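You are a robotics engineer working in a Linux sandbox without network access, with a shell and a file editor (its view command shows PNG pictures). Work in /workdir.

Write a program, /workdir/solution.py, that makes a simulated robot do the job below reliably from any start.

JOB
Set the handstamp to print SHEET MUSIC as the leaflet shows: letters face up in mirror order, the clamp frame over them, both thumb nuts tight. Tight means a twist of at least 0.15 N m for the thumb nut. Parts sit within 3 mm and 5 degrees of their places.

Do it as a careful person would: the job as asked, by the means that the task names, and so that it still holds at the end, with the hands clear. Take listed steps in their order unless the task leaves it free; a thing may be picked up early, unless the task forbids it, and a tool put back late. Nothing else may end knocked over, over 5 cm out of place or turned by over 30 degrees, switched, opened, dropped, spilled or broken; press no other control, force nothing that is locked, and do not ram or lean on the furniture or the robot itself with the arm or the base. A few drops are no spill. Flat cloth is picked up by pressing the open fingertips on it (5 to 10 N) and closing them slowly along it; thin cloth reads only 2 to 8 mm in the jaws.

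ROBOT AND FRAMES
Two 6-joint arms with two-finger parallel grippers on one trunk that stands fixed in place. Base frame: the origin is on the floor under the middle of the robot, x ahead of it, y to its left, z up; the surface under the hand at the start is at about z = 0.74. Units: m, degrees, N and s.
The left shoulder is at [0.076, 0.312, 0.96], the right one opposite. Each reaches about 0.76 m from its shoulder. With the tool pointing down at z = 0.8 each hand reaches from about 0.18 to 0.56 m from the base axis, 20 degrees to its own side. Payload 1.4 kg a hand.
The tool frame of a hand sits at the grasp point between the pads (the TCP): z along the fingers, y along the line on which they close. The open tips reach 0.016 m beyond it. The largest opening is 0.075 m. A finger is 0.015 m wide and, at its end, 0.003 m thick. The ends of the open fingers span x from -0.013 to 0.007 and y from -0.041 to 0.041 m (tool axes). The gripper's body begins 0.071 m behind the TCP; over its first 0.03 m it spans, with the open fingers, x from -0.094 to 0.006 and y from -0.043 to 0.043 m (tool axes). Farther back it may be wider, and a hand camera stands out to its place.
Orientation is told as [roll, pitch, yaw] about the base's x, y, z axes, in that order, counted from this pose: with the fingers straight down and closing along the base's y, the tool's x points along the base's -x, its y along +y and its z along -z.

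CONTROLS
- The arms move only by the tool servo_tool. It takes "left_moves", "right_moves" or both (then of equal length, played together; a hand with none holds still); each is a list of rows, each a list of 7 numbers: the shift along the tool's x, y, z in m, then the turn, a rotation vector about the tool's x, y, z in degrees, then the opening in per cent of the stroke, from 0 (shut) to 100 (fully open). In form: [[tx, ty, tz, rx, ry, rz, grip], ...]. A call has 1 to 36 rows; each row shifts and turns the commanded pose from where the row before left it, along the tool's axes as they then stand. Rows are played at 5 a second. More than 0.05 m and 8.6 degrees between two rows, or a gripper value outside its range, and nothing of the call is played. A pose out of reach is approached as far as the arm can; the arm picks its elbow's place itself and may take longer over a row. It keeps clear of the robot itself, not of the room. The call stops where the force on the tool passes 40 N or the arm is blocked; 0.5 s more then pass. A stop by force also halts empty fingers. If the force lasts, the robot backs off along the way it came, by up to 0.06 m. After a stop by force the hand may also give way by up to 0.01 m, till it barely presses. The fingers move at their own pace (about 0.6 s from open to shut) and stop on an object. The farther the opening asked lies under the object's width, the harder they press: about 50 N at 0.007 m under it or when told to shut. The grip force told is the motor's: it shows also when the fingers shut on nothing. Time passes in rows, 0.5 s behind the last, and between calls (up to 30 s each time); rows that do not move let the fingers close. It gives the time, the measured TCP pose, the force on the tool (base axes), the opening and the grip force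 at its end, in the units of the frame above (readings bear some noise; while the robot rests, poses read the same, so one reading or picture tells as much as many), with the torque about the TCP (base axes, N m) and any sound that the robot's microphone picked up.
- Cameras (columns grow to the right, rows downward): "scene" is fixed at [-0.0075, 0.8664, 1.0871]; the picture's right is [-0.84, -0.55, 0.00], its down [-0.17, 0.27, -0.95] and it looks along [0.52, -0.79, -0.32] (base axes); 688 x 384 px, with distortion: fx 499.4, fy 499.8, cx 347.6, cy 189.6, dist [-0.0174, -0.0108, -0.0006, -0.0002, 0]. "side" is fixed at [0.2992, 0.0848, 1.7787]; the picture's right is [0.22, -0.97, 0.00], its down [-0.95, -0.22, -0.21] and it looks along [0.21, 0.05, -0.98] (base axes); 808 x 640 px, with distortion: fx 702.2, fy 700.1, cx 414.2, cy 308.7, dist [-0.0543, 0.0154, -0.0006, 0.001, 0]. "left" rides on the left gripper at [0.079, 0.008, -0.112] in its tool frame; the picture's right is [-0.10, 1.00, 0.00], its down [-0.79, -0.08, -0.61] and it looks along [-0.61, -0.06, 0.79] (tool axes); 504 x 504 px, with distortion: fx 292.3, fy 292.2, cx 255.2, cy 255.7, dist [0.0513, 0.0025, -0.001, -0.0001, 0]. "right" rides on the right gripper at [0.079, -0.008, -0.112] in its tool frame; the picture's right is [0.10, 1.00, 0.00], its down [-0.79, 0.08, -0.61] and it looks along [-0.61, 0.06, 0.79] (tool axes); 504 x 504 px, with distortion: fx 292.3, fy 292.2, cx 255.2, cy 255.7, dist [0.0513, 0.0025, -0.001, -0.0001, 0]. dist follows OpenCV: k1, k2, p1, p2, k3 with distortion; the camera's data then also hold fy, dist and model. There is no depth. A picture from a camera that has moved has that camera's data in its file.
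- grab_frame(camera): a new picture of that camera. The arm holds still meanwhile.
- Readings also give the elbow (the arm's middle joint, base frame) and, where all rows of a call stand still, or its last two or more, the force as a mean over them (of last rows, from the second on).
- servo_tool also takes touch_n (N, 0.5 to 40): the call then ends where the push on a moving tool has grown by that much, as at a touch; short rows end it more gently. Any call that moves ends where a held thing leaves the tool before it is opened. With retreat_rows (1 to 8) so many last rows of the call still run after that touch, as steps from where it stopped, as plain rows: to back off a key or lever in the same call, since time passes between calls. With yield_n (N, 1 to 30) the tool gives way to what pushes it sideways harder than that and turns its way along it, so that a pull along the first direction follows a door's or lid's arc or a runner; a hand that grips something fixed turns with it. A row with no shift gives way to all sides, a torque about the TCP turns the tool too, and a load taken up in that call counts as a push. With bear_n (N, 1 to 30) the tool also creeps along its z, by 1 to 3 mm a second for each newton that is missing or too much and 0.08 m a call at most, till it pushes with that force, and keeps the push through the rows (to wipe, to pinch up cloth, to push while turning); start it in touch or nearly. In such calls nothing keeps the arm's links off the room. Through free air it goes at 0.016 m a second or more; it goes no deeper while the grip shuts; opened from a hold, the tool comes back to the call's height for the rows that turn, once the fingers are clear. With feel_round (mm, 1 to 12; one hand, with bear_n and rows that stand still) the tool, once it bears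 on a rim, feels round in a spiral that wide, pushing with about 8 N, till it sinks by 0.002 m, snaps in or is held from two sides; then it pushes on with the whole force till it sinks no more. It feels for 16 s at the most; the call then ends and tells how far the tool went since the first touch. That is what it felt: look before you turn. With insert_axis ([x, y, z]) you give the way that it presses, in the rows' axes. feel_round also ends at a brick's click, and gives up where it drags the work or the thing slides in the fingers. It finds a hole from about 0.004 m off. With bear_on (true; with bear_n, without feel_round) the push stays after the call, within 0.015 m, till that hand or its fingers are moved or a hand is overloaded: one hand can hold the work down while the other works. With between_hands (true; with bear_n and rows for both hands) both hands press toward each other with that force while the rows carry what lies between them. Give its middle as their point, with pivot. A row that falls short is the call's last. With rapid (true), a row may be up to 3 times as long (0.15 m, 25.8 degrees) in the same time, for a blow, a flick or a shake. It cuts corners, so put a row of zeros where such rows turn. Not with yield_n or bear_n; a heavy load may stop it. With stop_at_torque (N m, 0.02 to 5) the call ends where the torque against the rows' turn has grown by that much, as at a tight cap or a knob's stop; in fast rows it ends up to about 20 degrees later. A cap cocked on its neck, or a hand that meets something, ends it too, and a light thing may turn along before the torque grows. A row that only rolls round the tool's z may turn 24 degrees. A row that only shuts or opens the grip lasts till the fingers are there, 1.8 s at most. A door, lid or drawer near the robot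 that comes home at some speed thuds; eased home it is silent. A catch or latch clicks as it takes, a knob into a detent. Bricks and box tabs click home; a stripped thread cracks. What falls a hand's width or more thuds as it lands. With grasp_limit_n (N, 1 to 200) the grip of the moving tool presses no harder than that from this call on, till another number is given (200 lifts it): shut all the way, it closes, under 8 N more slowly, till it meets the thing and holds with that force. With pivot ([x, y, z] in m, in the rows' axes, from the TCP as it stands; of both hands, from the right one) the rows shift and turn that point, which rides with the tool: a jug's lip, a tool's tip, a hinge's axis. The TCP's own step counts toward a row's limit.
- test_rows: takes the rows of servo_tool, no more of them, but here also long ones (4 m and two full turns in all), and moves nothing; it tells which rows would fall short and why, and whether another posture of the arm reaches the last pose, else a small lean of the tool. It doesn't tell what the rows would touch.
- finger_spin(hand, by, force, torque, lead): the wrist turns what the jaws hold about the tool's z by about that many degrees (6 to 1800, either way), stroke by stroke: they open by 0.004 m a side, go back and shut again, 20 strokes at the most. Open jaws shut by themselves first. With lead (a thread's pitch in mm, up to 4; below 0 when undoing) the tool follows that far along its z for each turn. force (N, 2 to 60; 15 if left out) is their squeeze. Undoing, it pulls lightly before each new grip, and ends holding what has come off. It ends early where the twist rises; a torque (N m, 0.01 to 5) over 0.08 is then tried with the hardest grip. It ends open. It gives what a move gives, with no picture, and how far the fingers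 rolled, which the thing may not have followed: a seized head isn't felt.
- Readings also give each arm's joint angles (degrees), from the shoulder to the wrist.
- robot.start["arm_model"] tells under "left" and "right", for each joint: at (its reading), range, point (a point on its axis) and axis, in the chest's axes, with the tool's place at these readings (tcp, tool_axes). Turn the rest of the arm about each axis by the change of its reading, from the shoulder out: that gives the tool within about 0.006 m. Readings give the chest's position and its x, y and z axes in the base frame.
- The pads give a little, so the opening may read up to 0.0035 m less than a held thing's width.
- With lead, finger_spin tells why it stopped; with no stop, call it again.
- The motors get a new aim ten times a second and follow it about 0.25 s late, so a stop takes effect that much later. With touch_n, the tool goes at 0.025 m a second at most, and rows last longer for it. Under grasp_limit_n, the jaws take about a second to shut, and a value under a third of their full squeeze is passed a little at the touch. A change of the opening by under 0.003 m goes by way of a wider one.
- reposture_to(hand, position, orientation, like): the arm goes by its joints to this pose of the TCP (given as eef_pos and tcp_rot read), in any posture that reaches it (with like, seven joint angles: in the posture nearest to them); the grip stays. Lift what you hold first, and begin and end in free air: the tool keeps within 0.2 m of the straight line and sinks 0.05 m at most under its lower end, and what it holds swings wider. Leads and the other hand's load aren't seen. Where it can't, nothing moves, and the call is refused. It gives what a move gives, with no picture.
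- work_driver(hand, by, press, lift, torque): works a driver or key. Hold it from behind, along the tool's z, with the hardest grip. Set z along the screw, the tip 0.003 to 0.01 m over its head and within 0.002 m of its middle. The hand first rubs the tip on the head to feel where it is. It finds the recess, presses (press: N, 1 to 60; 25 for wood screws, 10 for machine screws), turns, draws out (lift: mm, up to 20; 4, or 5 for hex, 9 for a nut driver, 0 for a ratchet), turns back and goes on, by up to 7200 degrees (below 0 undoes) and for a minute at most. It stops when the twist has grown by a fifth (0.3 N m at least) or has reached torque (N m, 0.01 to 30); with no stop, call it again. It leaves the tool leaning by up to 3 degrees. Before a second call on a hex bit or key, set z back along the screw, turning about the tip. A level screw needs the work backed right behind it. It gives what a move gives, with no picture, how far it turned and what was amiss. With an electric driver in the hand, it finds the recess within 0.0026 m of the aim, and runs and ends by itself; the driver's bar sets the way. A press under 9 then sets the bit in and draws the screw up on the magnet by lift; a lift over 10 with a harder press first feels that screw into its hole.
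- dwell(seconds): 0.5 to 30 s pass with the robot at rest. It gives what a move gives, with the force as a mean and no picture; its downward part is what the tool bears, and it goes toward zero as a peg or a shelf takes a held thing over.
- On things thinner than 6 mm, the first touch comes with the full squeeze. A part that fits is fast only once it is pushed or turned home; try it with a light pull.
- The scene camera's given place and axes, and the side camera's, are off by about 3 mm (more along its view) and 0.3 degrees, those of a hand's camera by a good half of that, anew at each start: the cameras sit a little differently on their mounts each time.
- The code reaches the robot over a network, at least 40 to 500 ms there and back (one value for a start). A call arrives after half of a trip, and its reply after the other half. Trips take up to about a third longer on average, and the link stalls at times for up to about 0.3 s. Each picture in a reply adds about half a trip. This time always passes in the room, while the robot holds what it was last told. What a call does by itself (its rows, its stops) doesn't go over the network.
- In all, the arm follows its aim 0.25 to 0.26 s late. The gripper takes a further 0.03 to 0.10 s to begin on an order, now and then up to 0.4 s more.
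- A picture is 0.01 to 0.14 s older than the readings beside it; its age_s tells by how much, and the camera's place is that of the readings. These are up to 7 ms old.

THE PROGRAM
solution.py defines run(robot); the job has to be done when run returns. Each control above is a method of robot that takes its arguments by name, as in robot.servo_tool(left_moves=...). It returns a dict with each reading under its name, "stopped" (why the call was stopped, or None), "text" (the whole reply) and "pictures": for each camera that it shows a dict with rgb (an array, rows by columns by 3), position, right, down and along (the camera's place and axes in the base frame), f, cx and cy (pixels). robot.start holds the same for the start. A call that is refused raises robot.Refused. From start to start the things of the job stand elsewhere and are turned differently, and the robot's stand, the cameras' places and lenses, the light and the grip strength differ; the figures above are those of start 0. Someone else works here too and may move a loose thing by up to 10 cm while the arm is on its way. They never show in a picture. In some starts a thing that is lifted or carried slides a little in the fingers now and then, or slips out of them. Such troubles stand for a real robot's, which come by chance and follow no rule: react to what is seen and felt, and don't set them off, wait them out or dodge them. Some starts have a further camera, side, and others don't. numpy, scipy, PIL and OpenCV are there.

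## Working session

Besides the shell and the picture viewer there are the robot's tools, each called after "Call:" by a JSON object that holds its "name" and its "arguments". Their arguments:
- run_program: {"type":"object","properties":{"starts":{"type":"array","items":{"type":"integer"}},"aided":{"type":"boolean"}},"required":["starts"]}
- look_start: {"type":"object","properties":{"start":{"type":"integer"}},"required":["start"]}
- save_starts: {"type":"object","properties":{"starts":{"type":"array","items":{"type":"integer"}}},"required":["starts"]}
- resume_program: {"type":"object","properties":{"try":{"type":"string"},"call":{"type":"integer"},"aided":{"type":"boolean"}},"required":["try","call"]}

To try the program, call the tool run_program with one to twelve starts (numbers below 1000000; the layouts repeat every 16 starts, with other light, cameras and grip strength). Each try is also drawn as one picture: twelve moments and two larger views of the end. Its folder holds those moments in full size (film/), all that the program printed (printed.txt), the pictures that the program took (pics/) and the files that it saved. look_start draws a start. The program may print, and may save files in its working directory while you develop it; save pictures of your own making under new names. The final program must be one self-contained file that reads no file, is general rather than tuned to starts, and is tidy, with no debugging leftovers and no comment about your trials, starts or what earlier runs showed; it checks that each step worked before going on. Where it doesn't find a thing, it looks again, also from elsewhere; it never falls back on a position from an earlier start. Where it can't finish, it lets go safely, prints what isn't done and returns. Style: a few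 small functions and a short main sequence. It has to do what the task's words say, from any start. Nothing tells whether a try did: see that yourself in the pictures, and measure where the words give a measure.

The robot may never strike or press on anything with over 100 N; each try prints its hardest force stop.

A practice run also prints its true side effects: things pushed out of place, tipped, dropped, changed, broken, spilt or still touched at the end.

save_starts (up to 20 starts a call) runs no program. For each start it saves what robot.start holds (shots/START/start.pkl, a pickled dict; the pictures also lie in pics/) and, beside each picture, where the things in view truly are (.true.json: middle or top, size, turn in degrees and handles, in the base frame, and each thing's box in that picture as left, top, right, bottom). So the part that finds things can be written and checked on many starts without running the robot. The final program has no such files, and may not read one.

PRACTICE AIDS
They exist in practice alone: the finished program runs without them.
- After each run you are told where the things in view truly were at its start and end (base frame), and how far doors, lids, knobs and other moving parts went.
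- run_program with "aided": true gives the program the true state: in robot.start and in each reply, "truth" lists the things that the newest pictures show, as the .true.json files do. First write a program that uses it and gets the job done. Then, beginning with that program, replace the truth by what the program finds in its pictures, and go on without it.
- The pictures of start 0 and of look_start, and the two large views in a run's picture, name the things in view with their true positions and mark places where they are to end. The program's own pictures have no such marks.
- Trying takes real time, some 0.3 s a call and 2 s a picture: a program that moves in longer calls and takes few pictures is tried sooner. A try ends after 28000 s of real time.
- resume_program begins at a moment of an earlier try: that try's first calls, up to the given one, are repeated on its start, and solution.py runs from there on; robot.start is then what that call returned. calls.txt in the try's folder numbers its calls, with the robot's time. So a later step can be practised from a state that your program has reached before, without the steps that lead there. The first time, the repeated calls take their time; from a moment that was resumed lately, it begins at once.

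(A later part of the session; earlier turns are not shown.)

```bash
cd /workdir/w; cat src/40_vision.py src/50_bench.py
```

```text
# ------------------------------------------------------------------------------------------ vision

# Outline of a finger in the tool frame: x, z, and the finger's thickness there.
FINGER = np.array([(7, -50, 25), (7, -13, 7), (7, 16, 2.5), (-6, 16, 2.5), (-30, -10, 6),
                   (-50, -28, 8), (-75, -43, 8), (-97, -50, 25)])
# For each colour, the range of its hue (0 red, 90 yellow) and of its saturation.
TINTS = np.array([(52, 70, 0.2, 0.8), (-18, 25, 0.16, 9), (65, 100, 0.5, 9), (20, 58, 0.07, 9),
                  (140, 195, 0.09, 0.4), (-999, 999, -9, 0.13)], np.float32)


class View:
    """A picture from a hand's camera, with the camera's pose and a map for each colour."""

    def __init__(self, arm, picture):
        self.arm, self.joints, self.lens = arm, arm.joints, {k: picture[k] for k in ("f", "fy", "cx", "cy", "dist")}
        self.pose, self.mount = arm.tool @ arm.camera(), np.eye(4)
        rgb = picture["rgb"].astype(np.float32)
        grey = rgb[390:470, 170:340].mean((0, 1))           # the gripper's body
        self.rgb = cv2.GaussianBlur(rgb * grey[1] / grey, (0, 0), 0.6)
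        red, blue = (np.log((self.rgb[..., k] + 2) / (self.rgb[..., 1] + 2)) for k in (0, 2))
        hue, saturation = (np.degrees(np.arctan2(-blue, red)) + 90) % 360 - 90, np.hypot(red, blue)
        self.colours = np.clip([np.minimum(np.minimum(hue - a, b - hue) / 4, np.minimum(saturation - c, d - saturation) / 0.05)
                                for a, b, c, d in TINTS], -1, 1)
        self.colours[TYPE] = np.maximum(self.colours[TYPE], np.minimum(self.colours[METAL], 0.1))
        self.clear = self.beside_hand(arm)
        self.colours *= self.clear

    def beside_hand(self, arm):
        mask = np.ones(self.rgb.shape[:2], np.uint8)
        mask[338:] = 0
        for side in (1, -1):
            for piece in (FINGER[1:5], FINGER[[0, 1, 4, 5, 6, 7]]):
                points = [(x, side * (arm.opening / 2 + k * thick), z) for x, z, thick in piece for k in (0, 1)]
                pixels = self.pixels(carry(inv(arm.camera()), np.array(points)))
                cv2.fillConvexPoly(mask, cv2.convexHull(pixels.round().astype(np.int32)), 0)
        return cv2.erode(mask, np.ones((5, 5)), borderValue=0)

    def pixels(self, points):
        """Where points, given in the camera's frame, show."""
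        flat = np.clip(points[..., :2] / np.maximum(points[..., 2:], 1), -2, 2)
        square = (flat ** 2).sum(-1, keepdims=True)
        k1, k2, p1, p2, _ = self.lens["dist"]
        bent = flat * (1 + square * (k1 + square * k2) + 2 * flat @ [[p2], [p1]]) + square * (p2, p1)
        return bent * (self.lens["f"], self.lens["fy"]) + (self.lens["cx"], self.lens["cy"])

    def project(self, points, place=np.eye(4)):
        return self.pixels(carry(inv(self.pose) @ place, points))

    def point_at(self, pixel, height):
        """The point at this height that shows at a pixel."""
        matrix = np.array([[self.lens["f"], 0, self.lens["cx"]], [0, self.lens["fy"], self.lens["cy"]], Z])
        flat = cv2.undistortPoints(np.array([[pixel]], float), matrix, np.array(self.lens["dist"]))[0, 0]
        ray = self.pose[:3, :3] @ (*flat, 1)
        return self.pose[:3, 3] + ray * (height - self.pose[2, 3]) / min(ray[2], -0.05)

    def sees(self, pixels):
        index = np.clip(pixels.round().astype(int), 0, len(self.clear) - 1)
        return self.clear[index[..., 1], index[..., 0]] > 0

    def shows(self, points, around):
        """Whether points are in the picture and hidden neither by the hand nor by any (shape, pose)."""
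        shown = self.sees(self.project(points))
        for shape, place in around:
            local, eye = carry(inv(place), points), (inv(place) @ self.pose)[:3, 3]
            near = shown & (length(local) < shape.radius + 50)
            shown[near] = ~shape.hides(local[near], eye)
        return shown

    def outline(self, shape, place, margin=0):
        """The mask of a shape, widened by a margin in mm."""
        mask = np.zeros_like(self.clear)
        corners = grid((-1, 1), (-1, 1), (-1, 1))
        for solid in shape.solids:
            rim = np.array([row[0] for row in solid.edges(9)]) if isinstance(solid, Rod) else solid.middle + solid.half * corners
            points = carry(inv(self.pose) @ place, rim + margin * np.sign(rim - solid.middle))
            cv2.fillConvexPoly(mask, cv2.convexHull(self.pixels(points).round().astype(np.int32)), 1)
        return mask > 0

    def match(self, shape, places, colours):
        """For each pose, the area in pixels that shows the shape's colours, less the area that does not."""
        in_camera = inv(self.pose) @ places
        points = carry(in_camera, shape.patch)
        facing = -(shape.normal @ np.swapaxes(in_camera[..., :3, :3], -1, -2) * points).sum(-1)
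        index = np.clip(self.pixels(points).round().astype(int), 0, len(self.clear) - 1)
        areas = np.maximum(facing, 0) / np.maximum(points[..., 2], 30) ** 3
        return (areas * colours[shape.colour, index[..., 1], index[..., 0]]).sum(-1) * self.lens["f"] ** 2

    def find_edges(self, pixels, normals, reach):
        """The way along each normal to the nearest clear edge, and that edge's strength from 0 to 1."""
        steps = np.arange(-reach - 1, reach + 1.01, 0.5)
        profile = 0
        for aside in (-1, 0, 1):
            at = pixels[:, None] + steps[:, None] * normals[:, None] + aside * normals[:, None, ::-1] * (1, -1)
            profile = profile + cv2.remap(self.rgb, at.astype(np.float32), None, cv2.INTER_LINEAR) / 3
        slope = length(profile[:, 2:] - profile[:, :-2])
        before, peak, after = slope[:, :-2], slope[:, 1:-1], slope[:, 2:]
        merit = ((peak >= before) & (peak > after)) * np.minimum(peak, 25) * np.exp(-(steps[2:-2] / reach) ** 2)
        best = np.arange(len(pixels)), merit.argmax(1)
        between = (before - after)[best] / np.minimum((before - 2 * peak + after)[best], -1e-6) / 4
        return steps[2:-2][best[1]] + np.clip(between, -0.5, 0.5), np.clip((peak[best] - 3) / 10, 0, 1) * (merit[best] > 0)


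@dataclass
class Fit:
    pose: np.ndarray
    change: np.ndarray      # from the starting pose, in units of the spread
    support: float          # share of the edges that were found
    information: np.ndarray


def seek(view, shape, start, spread, colours=None, rounds=7):
    """The change of a pose, within about the spread (a 6 x 6 matrix), that fits the colours best."""
    colours = view.colours if colours is None else colours
    mean, scatter = np.zeros(6), np.eye(6)
    for _ in range(rounds):
        tries = np.vstack([mean, RANDOM.multivariate_normal(mean, scatter, 120)])
        scores = view.match(shape, nudged(start, tries @ spread.T), colours)
        order = np.argsort(0.003 * abs(scores.max()) * (tries ** 2).sum(1) - scores)
        mean, scatter = tries[order[:15]].mean(0), 0.8 * np.cov(tries[order[:15]].T) + 0.2 * scatter
    return mean, scores[0]


def fit_edges(view, edge, along, start, spread, change, reaches):
    """Draws points on edges to the edges in the picture, seeking less far each time."""
    place = nudged(start, spread @ change)
    for reach in reaches:
        pixels = view.project(edge, place)
        normals = unit(view.project(edge + 0.1 * along, place) - pixels)[:, ::-1] * (1, -1)
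        offsets, strength = view.find_edges(pixels, normals, reach)
        slopes = ((view.project(edge, nudged(place, 0.01 * np.eye(6))) - pixels) * normals).sum(-1).T / 0.01
        step = np.zeros(6)
        for _ in range(5):
            errors = offsets - slopes @ spread @ step
            weights = strength / (1 + (4 * errors / reach) ** 2)
            information = slopes.T * weights @ slopes
            step = np.linalg.solve(spread.T @ information @ spread + np.eye(6),
                                   spread.T @ slopes.T @ (weights * offsets) - change)
        change = change + step
        place = nudged(start, spread @ change)
    return Fit(place, change, np.mean(strength * np.exp(-(errors / 0.7) ** 2)), information)


def refine(view, shapes, start, spread, change=np.zeros(6), around=(), reaches=(4, 3, 2, 1.5)):
    """Fits the visible edges of shapes that share a pose; around lists (shape, pose) of what may hide them."""
    edge, along = (np.vstack([getattr(s, key) for s in shapes]) for key in ("edge", "along"))
    place = nudged(start, spread @ change)
    shown = view.shows(carry(place, edge), [(s, place) for s in shapes] + list(around))
    if shown.sum() < 12:
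        return Fit(place, change, 0, np.zeros((6, 6)))
    return fit_edges(view, edge[shown], along[shown], start, spread, change, reaches)


def find_fingertips(view):
    """Where the camera sits on the hand, as a change of its drawn place; from the open fingers' outline."""
    corners = np.array([(7, 51.9, -30), (7, 44.5, -12.4), (7, 39.7, 14.5), (6.3, 37.3, 14.5), (-5.4, 37.5, 16), (-30, 38.5, -10)])
    pieces = [(a + (b - a) * t, unit(b - a)) for a, b, count in zip(corners, corners[1:], (10, 14, 3, 5, 14))
              for t in np.arange(1, count + 1) / (count + 1)]
    edge, along = np.moveaxis(np.vstack([pieces, np.multiply(pieces, (1, -1, 1))]), 1, 0)
    drawn = CAMERA_PLACE[view.arm.name]
    fit = fit_edges(view, edge, along, view.pose @ inv(drawn), spread_of([0.4] * 3 + [5] * 3), np.zeros(6), (10, 8, 5, 3, 2, 1.5))
    return twist(inv(drawn) @ inv(fit.pose) @ view.pose)


def arc(middle, radii, start, end):
    angles = np.radians(np.linspace(start, end, 12))
    return list(np.add(middle, np.stack([np.cos(angles), np.sin(angles)], 1) * radii))


# The strokes of the mirrored letters on a block's top, whose x runs to the letter's head.
GLYPHS = {"T": [[(6, -4.5), (6, 4.5)], [(6, 0), (-5.5, 0)]],
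          "I": [[(6, -2), (6, 2)], [(6, 0), (-6, 0)], [(-6, -2), (-6, 2)]],
          "H": [[(5.7, 4.5), (-5.7, 4.5)], [(5.7, -4.5), (-5.7, -4.5)], [(0, 4.5), (0, -4.5)]],
          "E": [[(6, 4), (6, -4.2), (-6, -4.2), (-6, 4)], [(0, -4.2), (0, 2.2)]],
          "M": [[(-5.7, 5), (5.7, 5), (-1.5, 0), (5.7, -5), (-5.7, -5)]],
          "U": [[(5.5, 4.5)] + arc((-1.5, 0), (4.5, 4.5), 90, 270) + [(5.5, -4.5)]],
          "C": [arc((0, 0), (6, 5.2), 140, 400)],
          "S": [arc((3, 0), (3, 4.3), 60, -170) + arc((-3, 0), (3, 4.3), 10, 240)]}
SYMMETRIC = "HIS"


def read_letter(view, place):
    """The letter on a block, the block's pose turned to the letter's head, and how sure the reading is."""
    ticks = np.arange(-40, 41) / 4
    rgb = cv2.remap(view.rgb, view.project(grid(ticks, ticks, (18,)), place).reshape(81, 81, 2).astype(np.float32),
                    None, cv2.INTER_LINEAR)
    red = np.clip((rgb[..., 0] - 1.5 * rgb[..., 1] + 0.5 * rgb[..., 2]) / (rgb[..., 0] + 20), 0, 0.4)
    scores = []
    for letter, strokes in GLYPHS.items():
        glyph = np.zeros((65, 65), np.uint8)
        cv2.polylines(glyph, [np.round(np.fliplr(s) * 4 + 32).astype(np.int32) for s in strokes], False, 255, 8)
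        glyph = cv2.GaussianBlur(glyph.astype(np.float32), (0, 0), 2)
        scores += [(cv2.matchTemplate(red, np.rot90(glyph, k).copy(), cv2.TM_CCOEFF_NORMED).max(), letter, 90 * k)
                   for k in range(2 if letter in SYMMETRIC else 4)]
    (best, letter, turn), (second, _, _) = sorted(scores, reverse=True)[:2]
    return letter, place @ turned(Z, turn), min(best - 0.6, 2 * (best - second))


def spread_of(sizes, axes=np.eye(3)):
    """How far a pose may be off: three turns and three shifts along the given axes."""
    return np.kron(np.eye(2), axes) * sizes


# ------------------------------------------------------------------------------------------- bench

SAFE_Z = 60                             # the hand travels with its lowest point above this
DOWN = turned(Y, 180)                   # the tool pointing down, its camera towards the robot
RESTING = {BLOCK: [shifted(18 * Z), pose(90 * X, 9 * Z), pose(97.4 * Y, 9.7 * Z), pose(180 * X, 19 * Z)],
           NUT: [shifted(10.25 * Z)]}   # how a loose part can lie on level ground


@dataclass(eq=False)
class Part:
    shape: Shape
    pose: np.ndarray
    letter: str = None
    done: bool = False

    @property
    def at(self):
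        return self.pose[:3, 3]


def ground(points):
    return np.where(BOARD.distance(points * (1, 1, 0)) <= 0, 0, TABLE_Z)


def hand_points(opening, step=4):
    """Points along the hand's edges, in the tool frame."""
    outline = np.vstack([np.linspace(a, b, int(length(a - b) / step / (1 if max(a[1], b[1]) > 0 else 2.2)) + 2)[:-1]
                         for a, b in zip(FINGER, np.roll(FINGER, -1, 0))])
    fingers = [(x, side * (opening / 2 + k * thick), z) for x, z, thick in outline for side in (1, -1) for k in (0, 1)]
    return np.vstack([fingers, grid(np.linspace(-95, 6, 6 if step < 9 else 2), np.linspace(-43, 43, 5), (-66,)),
                      grid((-95, 6), (-50, 50), (-100,)), grid((-80, -8), (-35, 35), (-190,)),
                      [(x, y, z) for x, z in ((70, -118), (88, -104), (103, -119)) for y in (-22, 0, 22)]])


def lowest(arm, tools):
    """Height of the lowest point of the hand and of what it holds."""
    points = hand_points(arm.opening)
    if arm.load:
        points = np.vstack([points, carry(arm.in_hand, arm.load.shape.edge[::5])])
    return carry(tools, points)[..., 2].min(-1)


def inside_area(points):
    """How far points keep from what may stand around the work: the leaflet behind, things aside."""
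    x, y, z = np.moveaxis(points, -1, 0)
    return np.minimum(222 + 0.4 * np.minimum(z, 250) - x, np.maximum(490 - np.abs(y), z - 135))


def travel(arm, joints):
    """Goes to joint readings on a way that keeps the hand high."""
    start = arm.joints
    floor = min(SAFE_Z, lowest(arm, arm.tool_at(np.array([start, joints]))).min()) - 4
    for rise in (0, 4, 8, 14, 22, 32):
        lift = np.array([0, -rise, 0.6 * rise, 0.4 * rise, 0, 0])
        way = [np.clip(q, *JOINT_RANGE.T) for q in (start + lift, joints + lift)] * (rise > 0) + [joints]
        tools = arm.tool_at(np.vstack([np.linspace(a, b, 15) for a, b in zip([start] + way, way)]))
        if lowest(arm, tools).min() >= floor and inside_area(carry(tools, hand_points(75))).min() > -10:
            break
    if arm.follow(way):
        raise Trouble(f"the {arm.name} arm was stopped on its way")


def park(arm):
    if length(arm.joints - PARKED) > 15:
        travel(arm, PARKED)


PARKED = np.array([-40, 0, 95, 85, 90, -40])
VIEWPOINTS = combos(turned(Z, np.arange(0, 360, 15)), turned(Y, (-50, -40, -30, -20, -10, 0, 10, 20, 30)),
                    turned(X, (-30, -15, 0, 15, 30)), DOWN)


def viewpoints(arm, target, distance):
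    """Joint readings from which the tool points at a target, and how far off upright each sight line is."""
    tools = combos(shifted(target), VIEWPOINTS, shifted(-distance * Z))
    joints, room = arm.solve(tools)
    tools, joints = tools[room > 6], joints[room > 6]
    points = carry(tools, hand_points(75)[::3])
    free = (points[..., 2].min(-1) > SAFE_Z) & (inside_area(points).min(-1) > 10)
    free &= np.abs(joints[:, 4] - 90) < 60
    return joints[free], angle_between((tools[free] @ arm.camera())[:, :3, 3] - target, Z)


class Bench:
    """What is known of the parts, and the ways of looking that keep it up to date."""

    def __init__(self, robot):
        self.arms = [Arm(robot, "left"), Arm(robot, "right")]
        self.frame = Part(FRAME, shifted((102, 0, 17)))
        self.parts, self.lost_at = [], np.zeros(3)
        for arm in self.arms:
            arm.stand = shifted((-500, 0, -747)) @ arm.stand

    def things(self, but=None):
        """(shape, pose) of all that stands on the board or the table."""
        held = [arm.load for arm in self.arms] + [but]
        return [(MOUNT, np.eye(4)), (REST, np.eye(4))] + [(p.shape, p.pose) for p in [self.frame] + self.parts if p not in held]

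    def loose(self, shape):
        return [part for part in self.parts if part.shape is shape and not part.done]

    def forget(self, part, near):
        self.parts, self.lost_at = [p for p in self.parts if p is not part], near * (1, 1, 0)

    def go(self, arm, joints):
        """Brings one arm to joint readings, with the other out of its way."""
        park(self.arms[arm is self.arms[0]])
        travel(arm, joints)

    def look(self, arm):
        """Takes a picture; where the mount or the board shows, the arm learns from it."""
        view = View(arm, arm.robot.grab_frame(camera=arm.name)["pictures"][arm.name])
        if len(arm.camera_shifts) < 9 and arm.grip == 75:
            arm.camera_shifts.append(find_fingertips(view))
            view.pose = arm.tool @ arm.camera()
        if arm.sightings:
            self.register(view)
        return view

    def register(self, view):
        arm, doubt = view.arm, max(1, 5 - len(view.arm.sightings))
        around = self.things()[1:] + ([(arm.load.shape, arm.tool @ arm.in_hand)] if arm.load else [])
        fit = fit_mount(view, np.eye(4), doubt * np.array([0.5, 0.5, 0.5, 3, 3, 3]), around)
        if fit.support > 0.35:
            in_camera = inv(view.pose) @ fit.pose
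            arm.learn(view.joints, in_camera, fit.information / 4)
            view.pose = arm.tool @ arm.camera()
            view.mount = view.pose @ in_camera

    def look_at(self, arm, target, distance, unlike=()):
        """Looks down on a target, from near where the arm is or else unlike some joint readings."""
        joints, slant = viewpoints(arm, np.array(target, float), distance)
        if not len(joints):
            return None
        cost = slant + 0.08 * length(joints - arm.joints)
        if len(unlike):
            cost = np.maximum(slant, 35) - 0.5 * np.minimum(length(joints[:, None] - unlike).min(1), 90)
        self.go(arm, joints[cost.argmin()])
        return self.look(arm)

    def find_mount(self, arm):
        """Puts the bench frame where the arm's camera finds the mount."""
        targets = [np.array([x, y, 0.0]) for x in (0, -150, 120) for y in (0, 200 * arm.side, -200 * arm.side)]
        for _ in range(14):
            view = self.look_at(arm, targets.pop(0), 220) if targets else None
            spot = view and brown_spot(view)
            if spot is None:
                continue
            fit = fit_mount(view, shifted(spot * (1, 1, 0)), [3, 3, 20, 25, 25, 12])
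            if fit.support > 0.4 and view.sees(view.project(MOUNT.edge, fit.pose)).mean() > 0.9:
                level = pose(twist(fit.pose)[:3] * Z, fit.pose[:3, 3] * (1, 1, 0))
                for other in self.arms:
                    other.stand = other.stand if other.sightings else inv(level) @ other.stand
                return arm.learn(view.joints, inv(view.pose) @ fit.pose, fit.information / 4)
            targets.insert(0, spot + RANDOM.normal(0, 15, 3) * (1, 1, 0))
        raise Trouble("the mount was not found")

    def calibrate(self, arm):
        """Looks at the mount from many postures, so that the arm learns its faults."""
        self.find_mount(arm)
        for distance in (220, 200, 180, 150, 200, 120, 160, 100, 130):
            self.look_at(arm, (0, 30 * arm.side, MOUNT_Z), distance, [s[0] for s in arm.sightings])
        if len(arm.sightings) < 5:
            raise Trouble(f"the {arm.name} camera did not see the mount often enough")

    def unexplained(self, view, but=None):
        """The colour maps without what is known to stand there."""
        known = [view.outline(shape, place, 3) for shape, place in self.things(but)]
        return view.colours * ~np.any(known, 0)

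    def notice(self, view):
        """Forgets loose parts that are gone from their places and adds those that newly show."""
        for part in [p for p in self.parts if not p.done and p is not view.arm.load]:
            others = self.things(part)
            if view.shows(carry(part.pose, part.shape.edge[::7]), others).mean() > 0.9:
                if (view.colours[[WOOD, TYPE, BRASS]].max(0) > 0.5)[view.outline(part.shape, part.pose)].mean() < 0.1:
                    self.forget(part, part.at)
        colours = self.unexplained(view)
        for patch in patches(view, colours):
            for _ in range(4):
                part = fit_loose(view, patch, colours, self.things())
                if part is None or any(length(part.at - other.at) < 16 for other in self.parts):
                    break
                self.parts.append(part)
                identify(view, part)
                rest = ~view.outline(part.shape, part.pose, 3)
                colours, patch = colours * rest, patch & rest

    def refit(self, view, part):
        """Corrects a loose part's pose from a view and reads its letter; tells whether it showed."""
        around = self.things(part)
        fit = fit_resting(view, part.shape, part.pose, self.unexplained(view, part), around)
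        shown = view.shows(carry(fit.pose, part.shape.edge), around).mean()
        area = view.match(part.shape, fit.pose, view.colours) / view.match(part.shape, fit.pose, np.ones_like(view.colours))
        if shown < 0.6 or fit.support < 0.35 or area < 0.25:
            return False
        part.pose = fit.pose
        identify(view, part)
        return True

    def examine(self, part):
        """Looks closely at a block, from several sides if need be, to read it; forgets it if it is not there."""
        tried, found = [], False
        for distance in (80, 110, 150):
            for arm in sorted(self.arms, key=lambda a: length(a.stand[:3, 3] - part.at)):
                if view := self.look_at(arm, part.at, distance, tried):
                    tried.append(view.joints)
                    found |= self.refit(view, part)
                    self.notice(view)
                    break
            if part not in self.parts or found and (part.letter or not upright(part.pose)):
                return
        if not found:
            self.forget(part, part.at)

    def survey(self, centre=(0, 0, 0), radius=600, enough=lambda: False):
        """Looks over the table, from the centre outward, until all is seen or enough has been found."""
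        unseen = grid(np.arange(-270, 211, 40), np.arange(-440, 441, 40), (10.0,))
        unseen = unseen[length(unseen - centre) < radius]
        for arm in sorted(self.arms, key=lambda a: length(a.tool[:3, 3] - centre)):
            while not enough() and (own := unseen[arm.side * (unseen[:, 1] - self.midline) >= 0]).size:
                first = own[length(own - centre).argmin()]
                target = own[length((own - first) * (1.5, 1, 1)) < 200].mean(0)
                view = self.look_at(arm, target, 200) or self.look_at(arm, target, 280)
                seen = length(unseen - target) < 45
                if view:
                    self.notice(view)
                    seen |= plain_in(view, unseen)
                unseen = unseen[~seen]

    @property
    def midline(self):
        return np.mean([arm.stand[1, 3] for arm in self.arms])


def plain_in(view, points):
    """Whether parts at these points would show whole, near enough and from high enough."""
    rays = view.pose[:3, 3] - points
    around = points[:, None] + 25 * np.vstack([np.eye(3), -np.eye(3)])
    return view.sees(view.project(around)).all(-1) & (length(rays) < 430) & (angle_between(rays, Z) < 48)


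def patches(view, colours):
    """Masks of the small warm-coloured patches that stand free in the picture."""
    warm = (colours[[WOOD, TYPE, BRASS, BROWN]].max(0) > 0.3).astype(np.uint8)
    count, labels, stats, middles = cv2.connectedComponentsWithStats(cv2.morphologyEx(warm, cv2.MORPH_CLOSE, np.ones((5, 5))))
    rim = cv2.erode(view.clear, np.ones((5, 5)), borderValue=0) == 0
    for k in np.nonzero(stats[1:, 4] > 40)[0] + 1:
        point = view.point_at(middles[k], 8)
        distance, patch = length(point - view.pose[:3, 3]), labels == k
        small = stats[k, 2:4].max() * distance / view.lens["f"] < 150
        if small and rim[patch].sum() < np.sqrt(stats[k, 4]) and distance < 460 and point[0] < 235 and abs(point[1]) < 560:
            yield patch


def identify(view, part):
    if part.shape is BLOCK and angle_between(view.pose[:3, 3] - part.at, part.pose[:3, 2]) < 62:
        letter, place, sureness = read_letter(view, part.pose)
        if sureness > 0.12:
            part.letter, part.pose = letter, place


def fit_loose(view, patch, colours, around):
    """The part, lying in one of its ways, that best explains the thick of a patch."""
    depth = cv2.distanceTransform(patch.astype(np.uint8), cv2.DIST_L2, 5)
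    pixel = np.unravel_index(depth.argmax(), depth.shape)[::-1]
    point, found = view.point_at(pixel, 8), []
    if depth.max() * length(point - view.pose[:3, 3]) < 3.5 * view.lens["f"]:
        return None
    core = depth > 0.4 * depth.max()
    brass = (colours[BRASS][core] > 0).mean()
    ways = [(shape, rest) for shape, rests in RESTING.items() for rest in rests if (brass > 0.15 if shape is NUT else brass < 0.6)]
    for shape, rest in ways:
        spots = shifted(grid(*[np.arange(-16, 17, 4)] * 2, (0,)) + point * (1, 1, 0))
        spots[:, 2, 3] = ground(spots[:, :3, 3])
        places = combos(spots, turned(Z, np.arange(0, 360 if shape is BLOCK else 1, 20)), rest)
        best = places[view.match(shape, places, colours).argmax()]
        for start in nudged(best, np.outer(RIVAL_TURNS[upright(rest)] if shape is BLOCK else [0], np.eye(6)[2])):
            fit = fit_resting(view, shape, start, colours, around)
            found.append((view.match(shape, fit.pose, colours), fit.support, Part(shape, fit.pose)))
    most = max(max(area for area, _, _ in found), 1)
    area, support, part = max(found, key=lambda f: f[0] / most + f[1])
    whole = view.match(part.shape, part.pose, np.ones_like(colours))
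    return part if area > 0.25 * whole and support > 0.3 else None


def fit_resting(view, shape, start, colours, around, doubt=5):
    """Fits a part that rests on the ground; a nut may lean on the board's edge."""
    leans = shape is NUT and abs(BOARD.solids[0].excess(start[:3, 3])[:2].max()) < 16
    tilt = 25 if leans else 0.7
    spread = spread_of([tilt, tilt, 12 if shape is BLOCK else 0.1, doubt, doubt, 2])
    return refine(view, [shape], start, spread, seek(view, shape, start, spread, colours)[0], around, (3, 2, 1.5, 1.5))


def upright(place):
    return bool(place[2, 2] > 0.8)


RIVAL_TURNS = {True: [0, 90], False: [0, 180]}


def fit_mount(view, start, sizes, around=()):
    """Fits the outer edges first, since one pocket is easily taken for the next."""
    spread, best = spread_of(sizes), None
    for attempt in range(4):
        guess = seek(view, SLAB, start, spread, rounds=10)[0] if attempt or sizes[3] > 3 else np.zeros(6)
        guess = refine(view, [SLAB, BOARD], start, spread, guess, around, (10, 8, 6, 4, 3)).change
        fit = refine(view, [MOUNT, BOARD], start, spread, guess, around, (3, 2, 1.5, 1.5))
        best = fit if best is None or fit.support > best.support else best
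        if best.support > 0.6 or best.support == 0:
            break
    return best


def brown_spot(view):
    """The middle of the largest brown patch within the green board."""
    green = cv2.morphologyEx((view.colours[GREEN] > 0.5).astype(np.uint8), cv2.MORPH_OPEN, np.ones((9, 9)))
    if green.sum() < 2000:
        return None
    board = cv2.fillConvexPoly(np.zeros_like(green), cv2.convexHull(cv2.findNonZero(green)), 1)
    brown = cv2.morphologyEx(board * (view.colours[BROWN] > 0), cv2.MORPH_OPEN, np.ones((5, 5)))
    count, _, stats, middles = cv2.connectedComponentsWithStats(brown)
    return view.point_at(middles[1 + stats[1:, 4].argmax()], MOUNT_Z) if count > 1 else None
```

```bash
cd /workdir/w; cat src/60_plan.py src/70_handling.py src/80_job.py
```

```text
# ---------------------------------------------------------------------------------------- planning

TIP = np.array([0, 0, 16])
GAP = 18                                # the open fingers stand this much wider than the part
NEVER = 1e6


def about(point, turns):
    return combos(shifted(point), turns, shifted(-np.asarray(point)))


def clearance(tools, opening, things):
    """The least gap between the hand and the table, the board and the things, for each tool pose."""
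    local = hand_points(opening, 4 if things else 99)
    points = carry(tools, local)
    gaps = np.minimum(points[..., 2] - TABLE_Z, inside_area(points) + 15)
    low = points[..., 2] < SAFE_Z
    points, low_gaps = points[low], gaps[low]
    for shape, place in [(BOARD, np.eye(4))] + things:
        shape, inside = SLAB if shape is MOUNT else shape, carry(place, shape.edge)
        near = np.all([(p > a - 12) & (p < b + 12) for p, a, b in zip(points.T, inside.min(0), inside.max(0))], 0)
        low_gaps[near] = np.minimum(low_gaps[near], shape.distance(carry(inv(place), points[near])))
    gaps[low] = low_gaps
    return (gaps - 0.025 * length(local - TIP)).min(-1)


def raised(tools, way):
    """Tool poses drawn back in the steepest direction in which the fingers slide off a part."""
    across = tools[..., :3, 1]
    return shifted(way * unit(Z - across[..., 2:] * across)) @ tools


def effort(arm, tools, openings, things):
    """What it costs to bring the tool to each pose, with these openings: high if cramped, slanted or far."""
    shape, tools = tools.shape[:-2], tools.reshape(-1, 4, 4)
    cost, slant = np.full(len(tools), NEVER), angle_between(tools[:, :3, 2], -Z)
    index = np.nonzero((slant < 68) & (np.abs(tools[:, 2, 1]) < 0.7))[0]
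    room = np.minimum(arm.solve(tools[index])[1], arm.solve(raised(tools[index], 50))[1] + 4)
    index, room, gap = index[room > 3], room[room > 3], NEVER
    for opening, around in [(max(openings), [])] + [(opening, things) for opening in openings if things]:
        gap = np.minimum(gap, clearance(tools[index], opening, around))
        index, room, gap = index[gap > 0.5], room[gap > 0.5], gap[gap > 0.5]
    cost[index] = (slant[index] / 30) ** 2 + 5 / np.minimum(gap, 8) + 12 / np.minimum(room, 25)
    return cost.reshape(shape)


def pinches(at, turns, tilts, depths):
    """Tool poses whose fingertips reach some depths past a point of a part."""
    return combos(shifted(at), turned(Z, turns), turned(Y, tilts), DOWN, shifted(np.outer(depths, Z) - TIP))


class Grasps:
    """The ways to hold a kind of part: tool poses in the part's frame, each with a cost."""

    def __init__(self, shape, width, tools, cost):
        free = shape.distance(carry(tools, hand_points(width + 1))).min(-1) > 0
        self.width, self.tools, self.cost = width, tools[free], np.resize(cost, len(tools))[free]


GRASPS = {BLOCK: Grasps(BLOCK, 18, pinches((0, 0, 8), (0, 90, 180, 270), np.arange(-135, 136, 5), (10, 6, 3)), (0, 0.5, 2)),
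          NUT: Grasps(NUT, 26, pinches((0, 0, 0), np.arange(0, 360, 15), np.arange(-55, 56, 5), (6, 4)), (0, 0.5)),
          FRAME: Grasps(FRAME, 28, np.vstack([pinches((0, y, 0), (90, 270), np.arange(-45, 46, 7.5), (7, 5))
                                              for y in (78, -78)]), (0, 0.5))}


def pick_options(bench, arm, part):
    """For each grasp, the cheapest tool pose to pick a part up with, and its cost; the closing line may slope a little."""
    grasps, skews = GRASPS[part.shape], np.array([0, 8, -8, 16, -16, 24, -24])
    tools = (part.pose @ grasps.tools)[:, None]
    across, pinch = tools[..., :3, 1], shifted(carry(tools, [0.6 * TIP])[..., 0, :])
    tools = pinch @ pose(skews[:, None] * unit(np.cross(across, Z))) @ inv(pinch) @ tools
    cost = effort(arm, tools, [grasps.width + GAP], bench.things()) + (skews / 12) ** 2
    return tools[np.arange(len(tools)), cost.argmin(1)], cost.min(1) + grasps.cost


def long_reach(bench, arm, part, opening):
    """The tool pose, in any orientation, that best reaches a part, and its merit: below 0 the hand is cramped."""
    low, high = np.array([(-90, 20, -60, 0, 0), (90, 65, 60, 12 * (part.shape is BLOCK and upright(part.pose)), 5)])
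    tries = RANDOM.uniform(low, high, (20000, 5))
    for _ in range(5):
        yaw, slant, roll, height, depth = tries.T
        tools = (shifted(part.at + np.outer(height, Z)) @ turned(Z, yaw) @ turned(Y, -slant) @ DOWN
                 @ turned(Z, roll) @ shifted(np.outer(depth, Z) - TIP))
        merit = 5 * np.minimum(np.minimum(arm.solve(tools)[1], arm.solve(raised(tools, 50))[1]) - 2, 0)
        keep = np.argsort(-merit)[:1500]
        merit = (merit + 0.3 * depth - 0.1 * height - 6 * tools[:, 2, 1] ** 2)[keep]
        merit += np.minimum(clearance(tools[keep], opening, bench.things()), 6)
        best = keep[np.argsort(-merit)[:30]]
        tries = np.clip(tries[best].repeat(50, 0) + RANDOM.normal(0, (4, 1.5, 4, 1, 1), (1500, 5)), low, high)
    return merit.max(), arm, tools[best[0]]


def free_spots(bench, part):
    """Roomy spots on the ground, well apart, where a part can be set down for a while."""
    spots = grid(np.arange(-230, 131, 20), np.arange(-320, 321, 20), (0.0,))
    spots[:, 2] = ground(spots)
    room = np.min([np.min([s.distance(carry(inv(place), spots + 10 * Z)) for s in shape.solids], 0)
                   for shape, place in bench.things(part)], 0)
    edge = np.abs(BOARD.solids[0].excess(spots)[:, :2].max(-1))
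    reach = np.sort([length((spots - arm.stand[:3, 3])[:, :2]) for arm in bench.arms], 0)
    merit = np.minimum(room, 75) - 0.1 * np.abs(reach[0] - 390) - 0.15 * np.maximum(reach[1] - 480, 0)
    merit[(edge < 22) | (room < 40)], chosen = -NEVER, []
    while len(chosen) < 6 and merit.max() > -NEVER:
        chosen.append(spots[merit.argmax()])
        merit[length(spots - chosen[-1]) < 90] = -NEVER
    return shifted(chosen)


def free_places(bench, part):
    """Poses at the free spots: standing, and for a lying block also lying as it does."""
    rests = RESTING[part.shape][:1]
    if part.shape is BLOCK and not upright(part.pose):
        sides = combos(RESTING[BLOCK][1:3], turned(Z, (0, 180)))
        rests = rests + [sides[(sides[:, 2, :3] @ part.pose[2, :3]).argmax()]]
    return combos(free_spots(bench, part), turned(Z, np.arange(0, 360 if part.shape is BLOCK else 1, 30)), rests)


# A block that is let go on an edge of its foot, tipped like this, comes to stand.
TIPPED = np.vstack([about((x, y, -18), pose(16 * np.cross(Z, unit(np.array([x, y, 0])))))
                    for x, y in ((12, 0), (-12, 0), (0, 9), (0, -9))])


class Route:
    """The cheapest ways to bring a part to one of its goals, with stops on the table to grasp it anew.

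    A goal is a list of poses that the part has to pass, the last of them its place.
    """
    STOP = 12

    def __init__(self, bench, part, goals):
        self.bench, self.part, self.goals, self.grasps, self.stops = bench, part, goals, GRASPS[part.shape], None
        self.onward = [self.placing(arm, goals, self.grasps.tools).min(0) for arm in bench.arms]

    def placing(self, arm, goals, grasps):
        """The cost for each goal and grasp."""
        openings = [self.grasps.width + GAP] + [self.grasps.width - 1] * (goals.shape[1] > 1)
        return effort(arm, goals[:, None] @ grasps[:, None], openings, self.bench.things(self.part)).mean(-1)

    def allow_stops(self):
        if self.stops is not None or self.part.shape is FRAME:
            return
        places = free_places(self.bench, self.part)
        standing = np.nonzero((places[:, 2, 2] > 0.8) & (self.part.shape is BLOCK and not upright(self.part.pose)))[0]
        self.stops = np.vstack([places, combos(places[standing], TIPPED)])[:, None]
        comes_to = np.concatenate([np.arange(len(places)), standing.repeat(len(TIPPED))])
        holds = [self.placing(arm, self.stops, self.grasps.tools) for arm in self.bench.arms]
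        for _ in range(3):
            leave = np.min([(h[:len(places)] + o + self.grasps.cost).min(1) for h, o in zip(holds, self.onward)], 0)
            self.from_stop = self.STOP + leave[comes_to] + 2 * (np.arange(len(comes_to)) >= len(places))
            self.onward = [np.minimum(o, (h + self.from_stop[:, None]).min(0)) for h, o in zip(holds, self.onward)]

    def first_pick(self):
        """The arm, the tool pose and the grasp to pick the part up with, if there are any."""
        tools, costs = zip(*[pick_options(self.bench, arm, self.part) for arm in self.bench.arms])
        if np.add(costs, self.onward).min() > self.STOP + 6:
            self.allow_stops()
        total = np.add(costs, self.onward)
        which, grasp = np.unravel_index(total.argmin(), total.shape)
        self.cost = total.min()
        return total.min() < NEVER / 9 and (self.bench.arms[which], tools[which][grasp], self.grasps.tools[grasp])

    def next_place(self, arm):
        """For the part as it lies in the hand: where to put it, and whether that is a goal."""
        grasp = inv(arm.in_hand)[None]
        direct = self.placing(arm, self.goals, grasp)[:, 0]
        if direct.min() > 2 * self.STOP:
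            self.allow_stops()
            if self.stops is not None:
                by_stop = self.placing(arm, self.stops, grasp)[:, 0] + np.minimum(self.from_stop, 999)
                if by_stop.min() < min(direct.min(), NEVER / 9):
                    return self.stops[by_stop.argmin(), -1], False
        if direct.min() > NEVER / 9:
            raise Trouble("no place to put it")
        return self.goals[direct.argmin(), -1], True


def cornered(place, lean, back, up):
    """A block's pose at its pocket: tipped onto the near right corner of its foot, drawn back from there, and raised."""
    corner = place[:3, 3] - (12, 9, 18)
    return shifted((back, back, up)) @ about(corner, pose(lean * np.array([5, -6, 0])))[0] @ place


def pocket_goals(letter, at):
    places = combos(shifted((*at, POCKET_Z + 18)), turned(Z, (0, 180) if letter in SYMMETRIC else (0,)))
    return np.array([[cornered(place, 1, 4.5, 8), cornered(place, 1, 0, 4), place] for place in places])


# ---------------------------------------------------------------------------------------- handling

def above(arm, tool):
    """The tool pose drawn out far enough to travel."""
    rise = raised(tool, 1)[2, 3] - tool[2, 3]
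    return raised(tool, max(SAFE_Z - lowest(arm, tool), 35) / rise)


def approach(bench, arm, tool):
    bench.go(arm, arm.solve(above(arm, tool))[0])


def withdraw(arm):
    arm.move(above(arm, arm.tool), 12)


def descend(arm, tool):
    """Comes down to a tool pose in two stages, of which the second makes good the lag of the first."""
    if arm.move(raised(tool, 15)) or arm.move(tool, 6):
        raise Trouble("the hand met something on its way down")
    arm.settle(tool, 2, 1)


def holding(arm):
    return 8 < arm.opening < 48


def check_hold(bench, arm):
    """Looks how the part lies in the fingers; gives its pose on the mount and the mount's pose as the arm reads it."""
    shape = arm.load.shape
    if not holding(arm):
        raise Trouble("it slipped out of the fingers")
    view, start, best = bench.look(arm), arm.tool @ arm.in_hand, None
    spread = spread_of([4, 10, 3, 4, 1, 4], arm.tool[:3, :3])
    for attempt in range(4):
        guess = seek(view, shape, start, spread)[0] if attempt else np.zeros(6)
        fit = refine(view, [shape], start, spread, guess, bench.things())
        best = fit if best is None or fit.support > best.support else best
        if best.support > 0.75 or attempt and best.support > 0.6:
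            break
    if best.support < 0.3 or abs(arm.opening - GRASPS[shape].width) > 4:
        raise Trouble("it does not lie well in the fingers")
    arm.in_hand = inv(arm.tool) @ best.pose
    return inv(view.mount) @ best.pose, view.mount


def take(bench, arm, part, tool, opening):
    """Closes the fingers on a part, after a last look at it, and lifts it."""
    planned = part.pose
    approach(bench, arm, tool)
    for _ in range(4):
        view, before = bench.look(arm), part.at
        if not bench.refit(view, part) and view.shows(carry(part.pose, part.shape.edge), bench.things(part)).mean() > 0.6:
            bench.forget(part, part.at)
            bench.notice(view)
            raise Trouble("it is no longer where it was")
        if length(part.at - before) < 5:
            break
    bench.notice(view)
    change = twist(inv(planned) @ part.pose)
    if length(change[:3]) > 15 or length(change[3:]) > 12:
        raise Trouble("it lies otherwise than it did")
    arm.grip = opening
    descend(arm, part.pose @ inv(planned) @ tool)
    arm.open_to(0)
    arm.load, arm.in_hand = part, inv(arm.tool) @ part.pose
    withdraw(arm)
    if not holding(arm):
        raise Trouble("the fingers did not get hold of it")


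def release(arm):
    """Opens the fingers a little and draws them off."""
    arm.load = None
    arm.open_to(arm.opening + GAP)
    withdraw(arm)
    arm.open_to(75)


def set_down(bench, arm, place):
    """Sets the held part on the ground, lets go and looks how it has come to lie."""
    part, tool = arm.load, place @ inv(arm.in_hand)
    approach(bench, arm, tool)
    if not holding(arm):
        raise Trouble("it slipped out of the fingers")
    arm.move(raised(tool, 12))
    arm.push([(tool, -force * Z) for force in (0.5, 1.5, 1.5, 0.3)], arm.in_hand[:3, 3])
    release(arm)
    bench.forget(part, place[:3, 3])
    bench.notice(bench.look(arm))


def set_aside(bench, arm):
    """Sets the held part down at a free spot, the same way up as it was picked."""
    part = arm.load
    foot = part.at * (1, 1, 0) + (carry(part.pose, part.shape.edge)[:, 2].min()) * Z
    places = combos(free_spots(bench, part), turned(Z, np.arange(0, 360, 15)), shifted(-foot) @ part.pose)
    cost = effort(arm, places @ inv(arm.in_hand), [arm.opening + GAP], bench.things())
    set_down(bench, arm, places[cost.argmin()])


def fetch(bench, part):
    """Brings a part nearer that lies too far off for a proper grasp."""
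    opening = 44 if part.shape is NUT or upright(part.pose) else 58
    merit, arm, tool = max((long_reach(bench, arm, part, opening) for arm in bench.arms), key=lambda option: option[0])
    if merit < -8:
        raise Trouble("it is out of reach")
    take(bench, arm, part, tool, opening)
    set_aside(bench, arm)


def advance(bench, part, goals, finish):
    """Brings a part one stage on: nearer, to a better grasp, or to a goal, where finish puts it; tells if it is there."""
    route = Route(bench, part, goals)
    if not (first := route.first_pick()):
        return fetch(bench, part)
    arm, tool, grasp = first
    take(bench, arm, part, tool, GRASPS[part.shape].width + GAP)
    arm.in_hand = inv(grasp)
    check_hold(bench, arm)
    place, final = route.next_place(arm)
    (finish if final else set_down)(bench, arm, place)
    return final


def recover(bench):
    """Frees the hands after a step that failed."""
    for arm in bench.arms:
        if lowest(arm, arm.tool) < SAFE_Z - 15:
            withdraw(arm)
        if arm.load and holding(arm):
            set_aside(bench, arm)
        elif arm.load:
            bench.forget(arm.load, arm.tool[:3, 3])
        arm.load = None
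        if arm.grip < 75:
            arm.open_to(75)


# The way of a block into its pocket: its lean, how far back and up it is, and its push along x, y and z.
SEATING = [(1, 4.5, 8, 0, 0, -1), (1, 4.5, 7.5, 0, 0, -1.5), (1, 4.5, 7.5, 0, 0, -1.5),
           (1, 1, 6, -2.5, 0, -1.5), (1, 1, 6, -2.5, 0, -1.5), (1, 0, 6, -0.5, -2.5, -1.5), (1, 0, 6, -0.5, -2.5, -1.5),
           (1, 0, 5, -2.5, -0.5, -2), (1, 0, 5, -2.5, -0.5, -2), (1, 0, 4, -0.5, -2.5, -2), (0.6, 0, 2, -1, -1, -3),
           (0, 0, 0, 0, 0, -5), (0, 0, 0, 0, 0, -5), (0, 0, 0, 0, 0, -0.7)]


def seat_block(bench, arm, place):
    """Dips a corner of the block's foot into the pocket, slides it into the pocket's corner and presses it home."""
    block = arm.load
    for attempt in range(4):
        approach(bench, arm, cornered(place, 1, 4.5, 8) @ inv(arm.in_hand))
        mount = shifted(RANDOM.normal(0, 0.6 * attempt, 3) * (1, 1, 0)) @ check_hold(bench, arm)[1]
        arm.move(mount @ cornered(place, 1, 4.5, 20) @ inv(arm.in_hand), 10)
        corner = carry(arm.in_hand @ inv(place), [place[:3, 3] - (12, 9, 18)])[0]
        arm.push([(mount @ cornered(place, *stage[:3]) @ inv(arm.in_hand), stage[3:]) for stage in SEATING], corner, 8)
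        error = check_hold(bench, arm)[0][:3, 3] - place[:3, 3]
        print('   seat', error)
        if length(error[:2]) < 4 and error[2] < 4.5:
            block.pose, block.done = place, True
            return release(arm)
        withdraw(arm)
    raise Trouble("it did not go into its pocket")


# --------------------------------------------------------------------------------------------- job

def persist(bench, what, step, *details):
    """Repeats a step until it tells that it is done."""
    for _ in range(12):
        try:
            if step(bench, *details):
                return
        except Trouble as trouble:
            print(f"{what}: {trouble}")
            recover(bench)
    raise Trouble(f"{what} could not be put in place")


def search(bench, found):
    """Looks for a missing part, first where it was lost, then all over with a fresh mind."""
    bench.survey(bench.lost_at, enough=found)
    if not found():
        bench.parts = [part for part in bench.parts if part.done]
        bench.survey()


def set_letter(bench, letter, at):
    """One stage towards a letter in its pocket: finding it, standing it up to be read, or carrying it."""
    def candidates():
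        blocks = [block for block in bench.loose(BLOCK) if block.letter in (letter, None)]
        return sorted(blocks, key=lambda block: (block.letter == letter, upright(block.pose)))

    if not candidates():
        return search(bench, candidates)
    block = candidates()[-1]
    if block.letter:
        return advance(bench, block, pocket_goals(letter, at), seat_block)
    if upright(block.pose):
        return bench.examine(block)
    places = free_places(bench, block)
    advance(bench, block, combos(places[places[:, 2, 2] > 0.8], np.vstack([[np.eye(4)], TIPPED]))[:, None], set_down)
```

```bash
cd /workdir/w; cat dev.py ed.py build.py; cat ../solution.py
```

```text
"""dev harness: logs every View, draws overlays"""
import pickle,time,sys,os,copy,json,glob
import lib
from lib import *
np.set_printoptions(precision=2,suppress=True,linewidth=170)
LOG=[]; CALLS=[0]
class Rob:
    def __init__(s,robot): s._r=robot; s.start=robot.start; s.Refused=robot.Refused
    def __getattr__(s,n):
        if n.startswith('_'): raise AttributeError(n)
        f=getattr(s._r,n)
        def g(**k):
            CALLS[0]+=1; return f(**k)
        return g
    def __getstate__(s): return {}
_init=View.__init__
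def slim(r): return {k:v for k,v in r.items() if k not in('pictures','arm_model','text')}
def logged(s,arm,picture):
    _init(s,arm,picture); s.no=len(LOG)
    LOG.append(dict(call=CALLS[0],name=arm.name,reading=slim(arm.reading),picture=picture,stand=arm.stand.copy(),faults=arm.faults.copy(),shifts=list(arm.camera_shifts),
        load=arm.load and (kind(arm.load.shape),arm.in_hand.copy())))
def kind(s): return [n for n in 'BOARD MOUNT REST FRAME BLOCK NUT'.split() if getattr(lib,n) is s][0]
def record(): View.__init__=logged
def dump(): pickle.dump(LOG,open('views.pkl','wb'))
class Fake:
    start={'chest position':[0,0,.96]}
def mkview(e,arm=None):
    if arm is None:
        arm=Arm(Fake,e['name']); arm.stand=e['stand']; arm.faults=e['faults']; arm.camera_shifts=e.get('shifts',[])
    arm.reading=e['reading']
    return View(arm,e['picture'])
def overlay(view,items,sc=2,col=(0,255,255)):
    im=cv2.resize(np.clip(view.rgb[:,:,::-1]*1.2,0,255).astype(np.uint8),None,fx=sc,fy=sc,interpolation=cv2.INTER_CUBIC)
    for shape,P in items:
        e=shape.edge; e=e[~shape.hides(e,(inv(P)@view.pose)[:3,3])]; u=view.project(e,P); u=u[view.sees(u)]
        for a in (u+.5)*sc-.5: im[max(0,int(round(a[1]))),max(0,int(round(a[0])))]=col
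    c,_=cv2.findContours(cv2.resize(view.clear,None,fx=sc,fy=sc),cv2.RETR_LIST,cv2.CHAIN_APPROX_SIMPLE); cv2.drawContours(im,c,-1,(255,0,255),1)
    return im
def sheet(ims,nc,out='/workdir/w/a.png'):
    ims=list(ims)
    while len(ims)%nc: ims.append(ims[0]*0)
    cv2.imwrite(out,np.vstack([np.hstack(ims[i:i+nc]) for i in range(0,len(ims),nc)]))
def label(im,t,y=16): cv2.putText(im,str(t),(4,y),0,.5,(0,0,0),3); cv2.putText(im,str(t),(4,y),0,.5,(0,255,255),1); return im
def truth(n):
    th={}
    for f in glob.glob(f'/workdir/shots/{n%16}/pics/*.true.json'):
        for t in json.load(open(f))['things']:
            if 'centre' in t: th[(t['name'],tuple(t['centre']))]=t
    m=[t for t in th.values() if t['name']=='stamp mount'][0]; o=np.array([*m['centre'][:2],.747])
    return [dict(t,at=1000*(np.array(t['centre'])-o)) for t in th.values()]
def zoom(view,items,at,mm=32,size=330):
    u=view.project(np.array([at],float))[0]; S=size/2/(mm*292/length(at-view.pose[:3,3]))
    im=cv2.warpAffine(np.clip(view.rgb[:,:,::-1]*1.15,0,255).astype(np.uint8),np.array([[S,0,size/2-S*u[0]],[0,S,size/2-S*u[1]]]),(size,size),flags=cv2.INTER_CUBIC)
    for shape,P in items:
        e=carry(P,shape.edge); e=e[view.shows(e,items)]
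        for a in (view.project(e)-u)*S+size/2:
            if abs(a).max()<2000: cv2.circle(im,tuple(a.round().astype(int).tolist()),1,(255,0,0),-1)
    return im
def _shape(n): return getattr(lib,n)
Shape.__reduce__=lambda s:(_shape,(kind(s),))
BASE=[0]
def save(bench,name):
    pickle.dump((bench,BASE[0]+CALLS[0]),open(name+'.pkl','wb')); print('checkpoint',name,'call',BASE[0]+CALLS[0],'t',max(a.reading['t'] for a in bench.arms))
def load(robot,f):
    bench,BASE[0]=pickle.load(open(glob.glob('/workdir/runs/'+f+'.pkl')[0],'rb'))
    for a in bench.arms: a.robot=robot; a.reading=slim(robot.start); a.aim=getattr(a,'aim',None)
    bench.lost_at=getattr(bench,'lost_at',np.zeros(3))
    return bench
def show(bench,n):
    T=truth(n)
    for q in bench.parts:
        t=min(T,key=lambda t:length(t['at']-q.at))
        print(' ',kind(q.shape),q.letter,t['name'][:9],(q.at-t['at']).round(1),'tilt %.0f/%d'%(angle_between(q.pose[:3,2],Z),t['tilt']))
def F(arm): return f"F{arm.read('ft_force')} M{arm.read('moment')} op {arm.opening:.1f} t {arm.reading['t']} {arm.reading['stopped']}"
def prepare(robot,n):
    b=Bench(robot); t0=time.time()
    for a in b.arms:
        b.calibrate(a); print(a.name,len(a.sightings),a.faults[:6],a.stand[:3,3]+a.faults[15:],a.reading['t'],len(LOG),round(time.time()-t0))
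    b.survey(); print('survey',len(LOG),round(time.time()-t0))
    for p in list(b.parts):
        if p.shape is BLOCK and upright(p.pose) and not p.letter and p in b.parts: b.examine(p)
    print('examined',len(LOG),round(time.time()-t0)); show(b,n)
    save(b,'surveyed'); return b
def err(b,arm,goal,tag=''):
    v=check_hold(b,arm); e=twist(inv(v.bench.pose@goal)@v.held.pose)
    print(tag,'err',e,'hand',twist(inv(arm.in_hand))[3:],'sup %.2f %.2f'%(v.held.support,v.bench.support),F(arm)); return v

T0=time.time()
def desc(tool): return f"sl{angle_between(tool[:3,2],-Z):.0f}{'c' if tool[2,0]<0 else 'b'} sk{np.degrees(np.arcsin(tool[2,1])):.0f}"
def now(): return f"c{BASE[0]+CALLS[0]} v{len(LOG)} {time.time()-T0:.0f}s"
def trace():
    def wrap(name,fmt):
        f=getattr(lib,name)
        def g(*a,**k):
            print(now(),name,fmt(*a),flush=True); return f(*a,**k)
        setattr(lib,name,g)
    P=lambda p:f"{kind(p.shape)} {p.letter} {p.at.round()} up{p.pose[2,2]:.2f}"
    wrap('take',lambda b,arm,p,tool,o:f"{arm.name} {P(p)} {desc(tool)}")
    wrap('set_down',lambda b,arm,place:f"{place[:3,3].round()} up{place[2,2]:.2f} {desc(place@inv(arm.in_hand))}")
    wrap('seat_block',lambda b,arm,place:f"{place[:3,3].round()} {desc(place@inv(arm.in_hand))}")
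    wrap('fetch',lambda b,p:P(p)); wrap('search',lambda b,f:b.lost_at.round())
def sub(f,a,b):
    f='/workdir/w/'+f; s=open(f).read(); assert s.count(a)==1,(f,s.count(a),a); open(f,'w').write(s.replace(a,b))
def between(f,a,b,new):
    f='/workdir/w/'+f; s=open(f).read(); assert s.count(a)==1,(f,s.count(a),a); i=s.index(a); j=s.index(b,i+len(a)) if b else len(s); open(f,'w').write(s[:i]+new+s[j:])
import glob,sys
src=''.join(open(f).read() for f in sorted(glob.glob('/workdir/w/src/*.py'))).rstrip()+'\n'
open('/workdir/w/lib.py','w').write(src)
if 'final' in sys.argv: open('/workdir/solution.py','w').write(src)
print(len(src.splitlines()),'lines')
import sys; sys.path.insert(0,'/workdir/w')
from dev import *
def run(robot):
    robot=Rob(robot); record(); trace()
    b=load(robot,'010_start0/surveyed')
    try:
        for k,(letter,at) in enumerate(POCKETS):
            persist(b,letter,set_letter,letter,at); save(b,f'set{k}')
    finally: dump()
```

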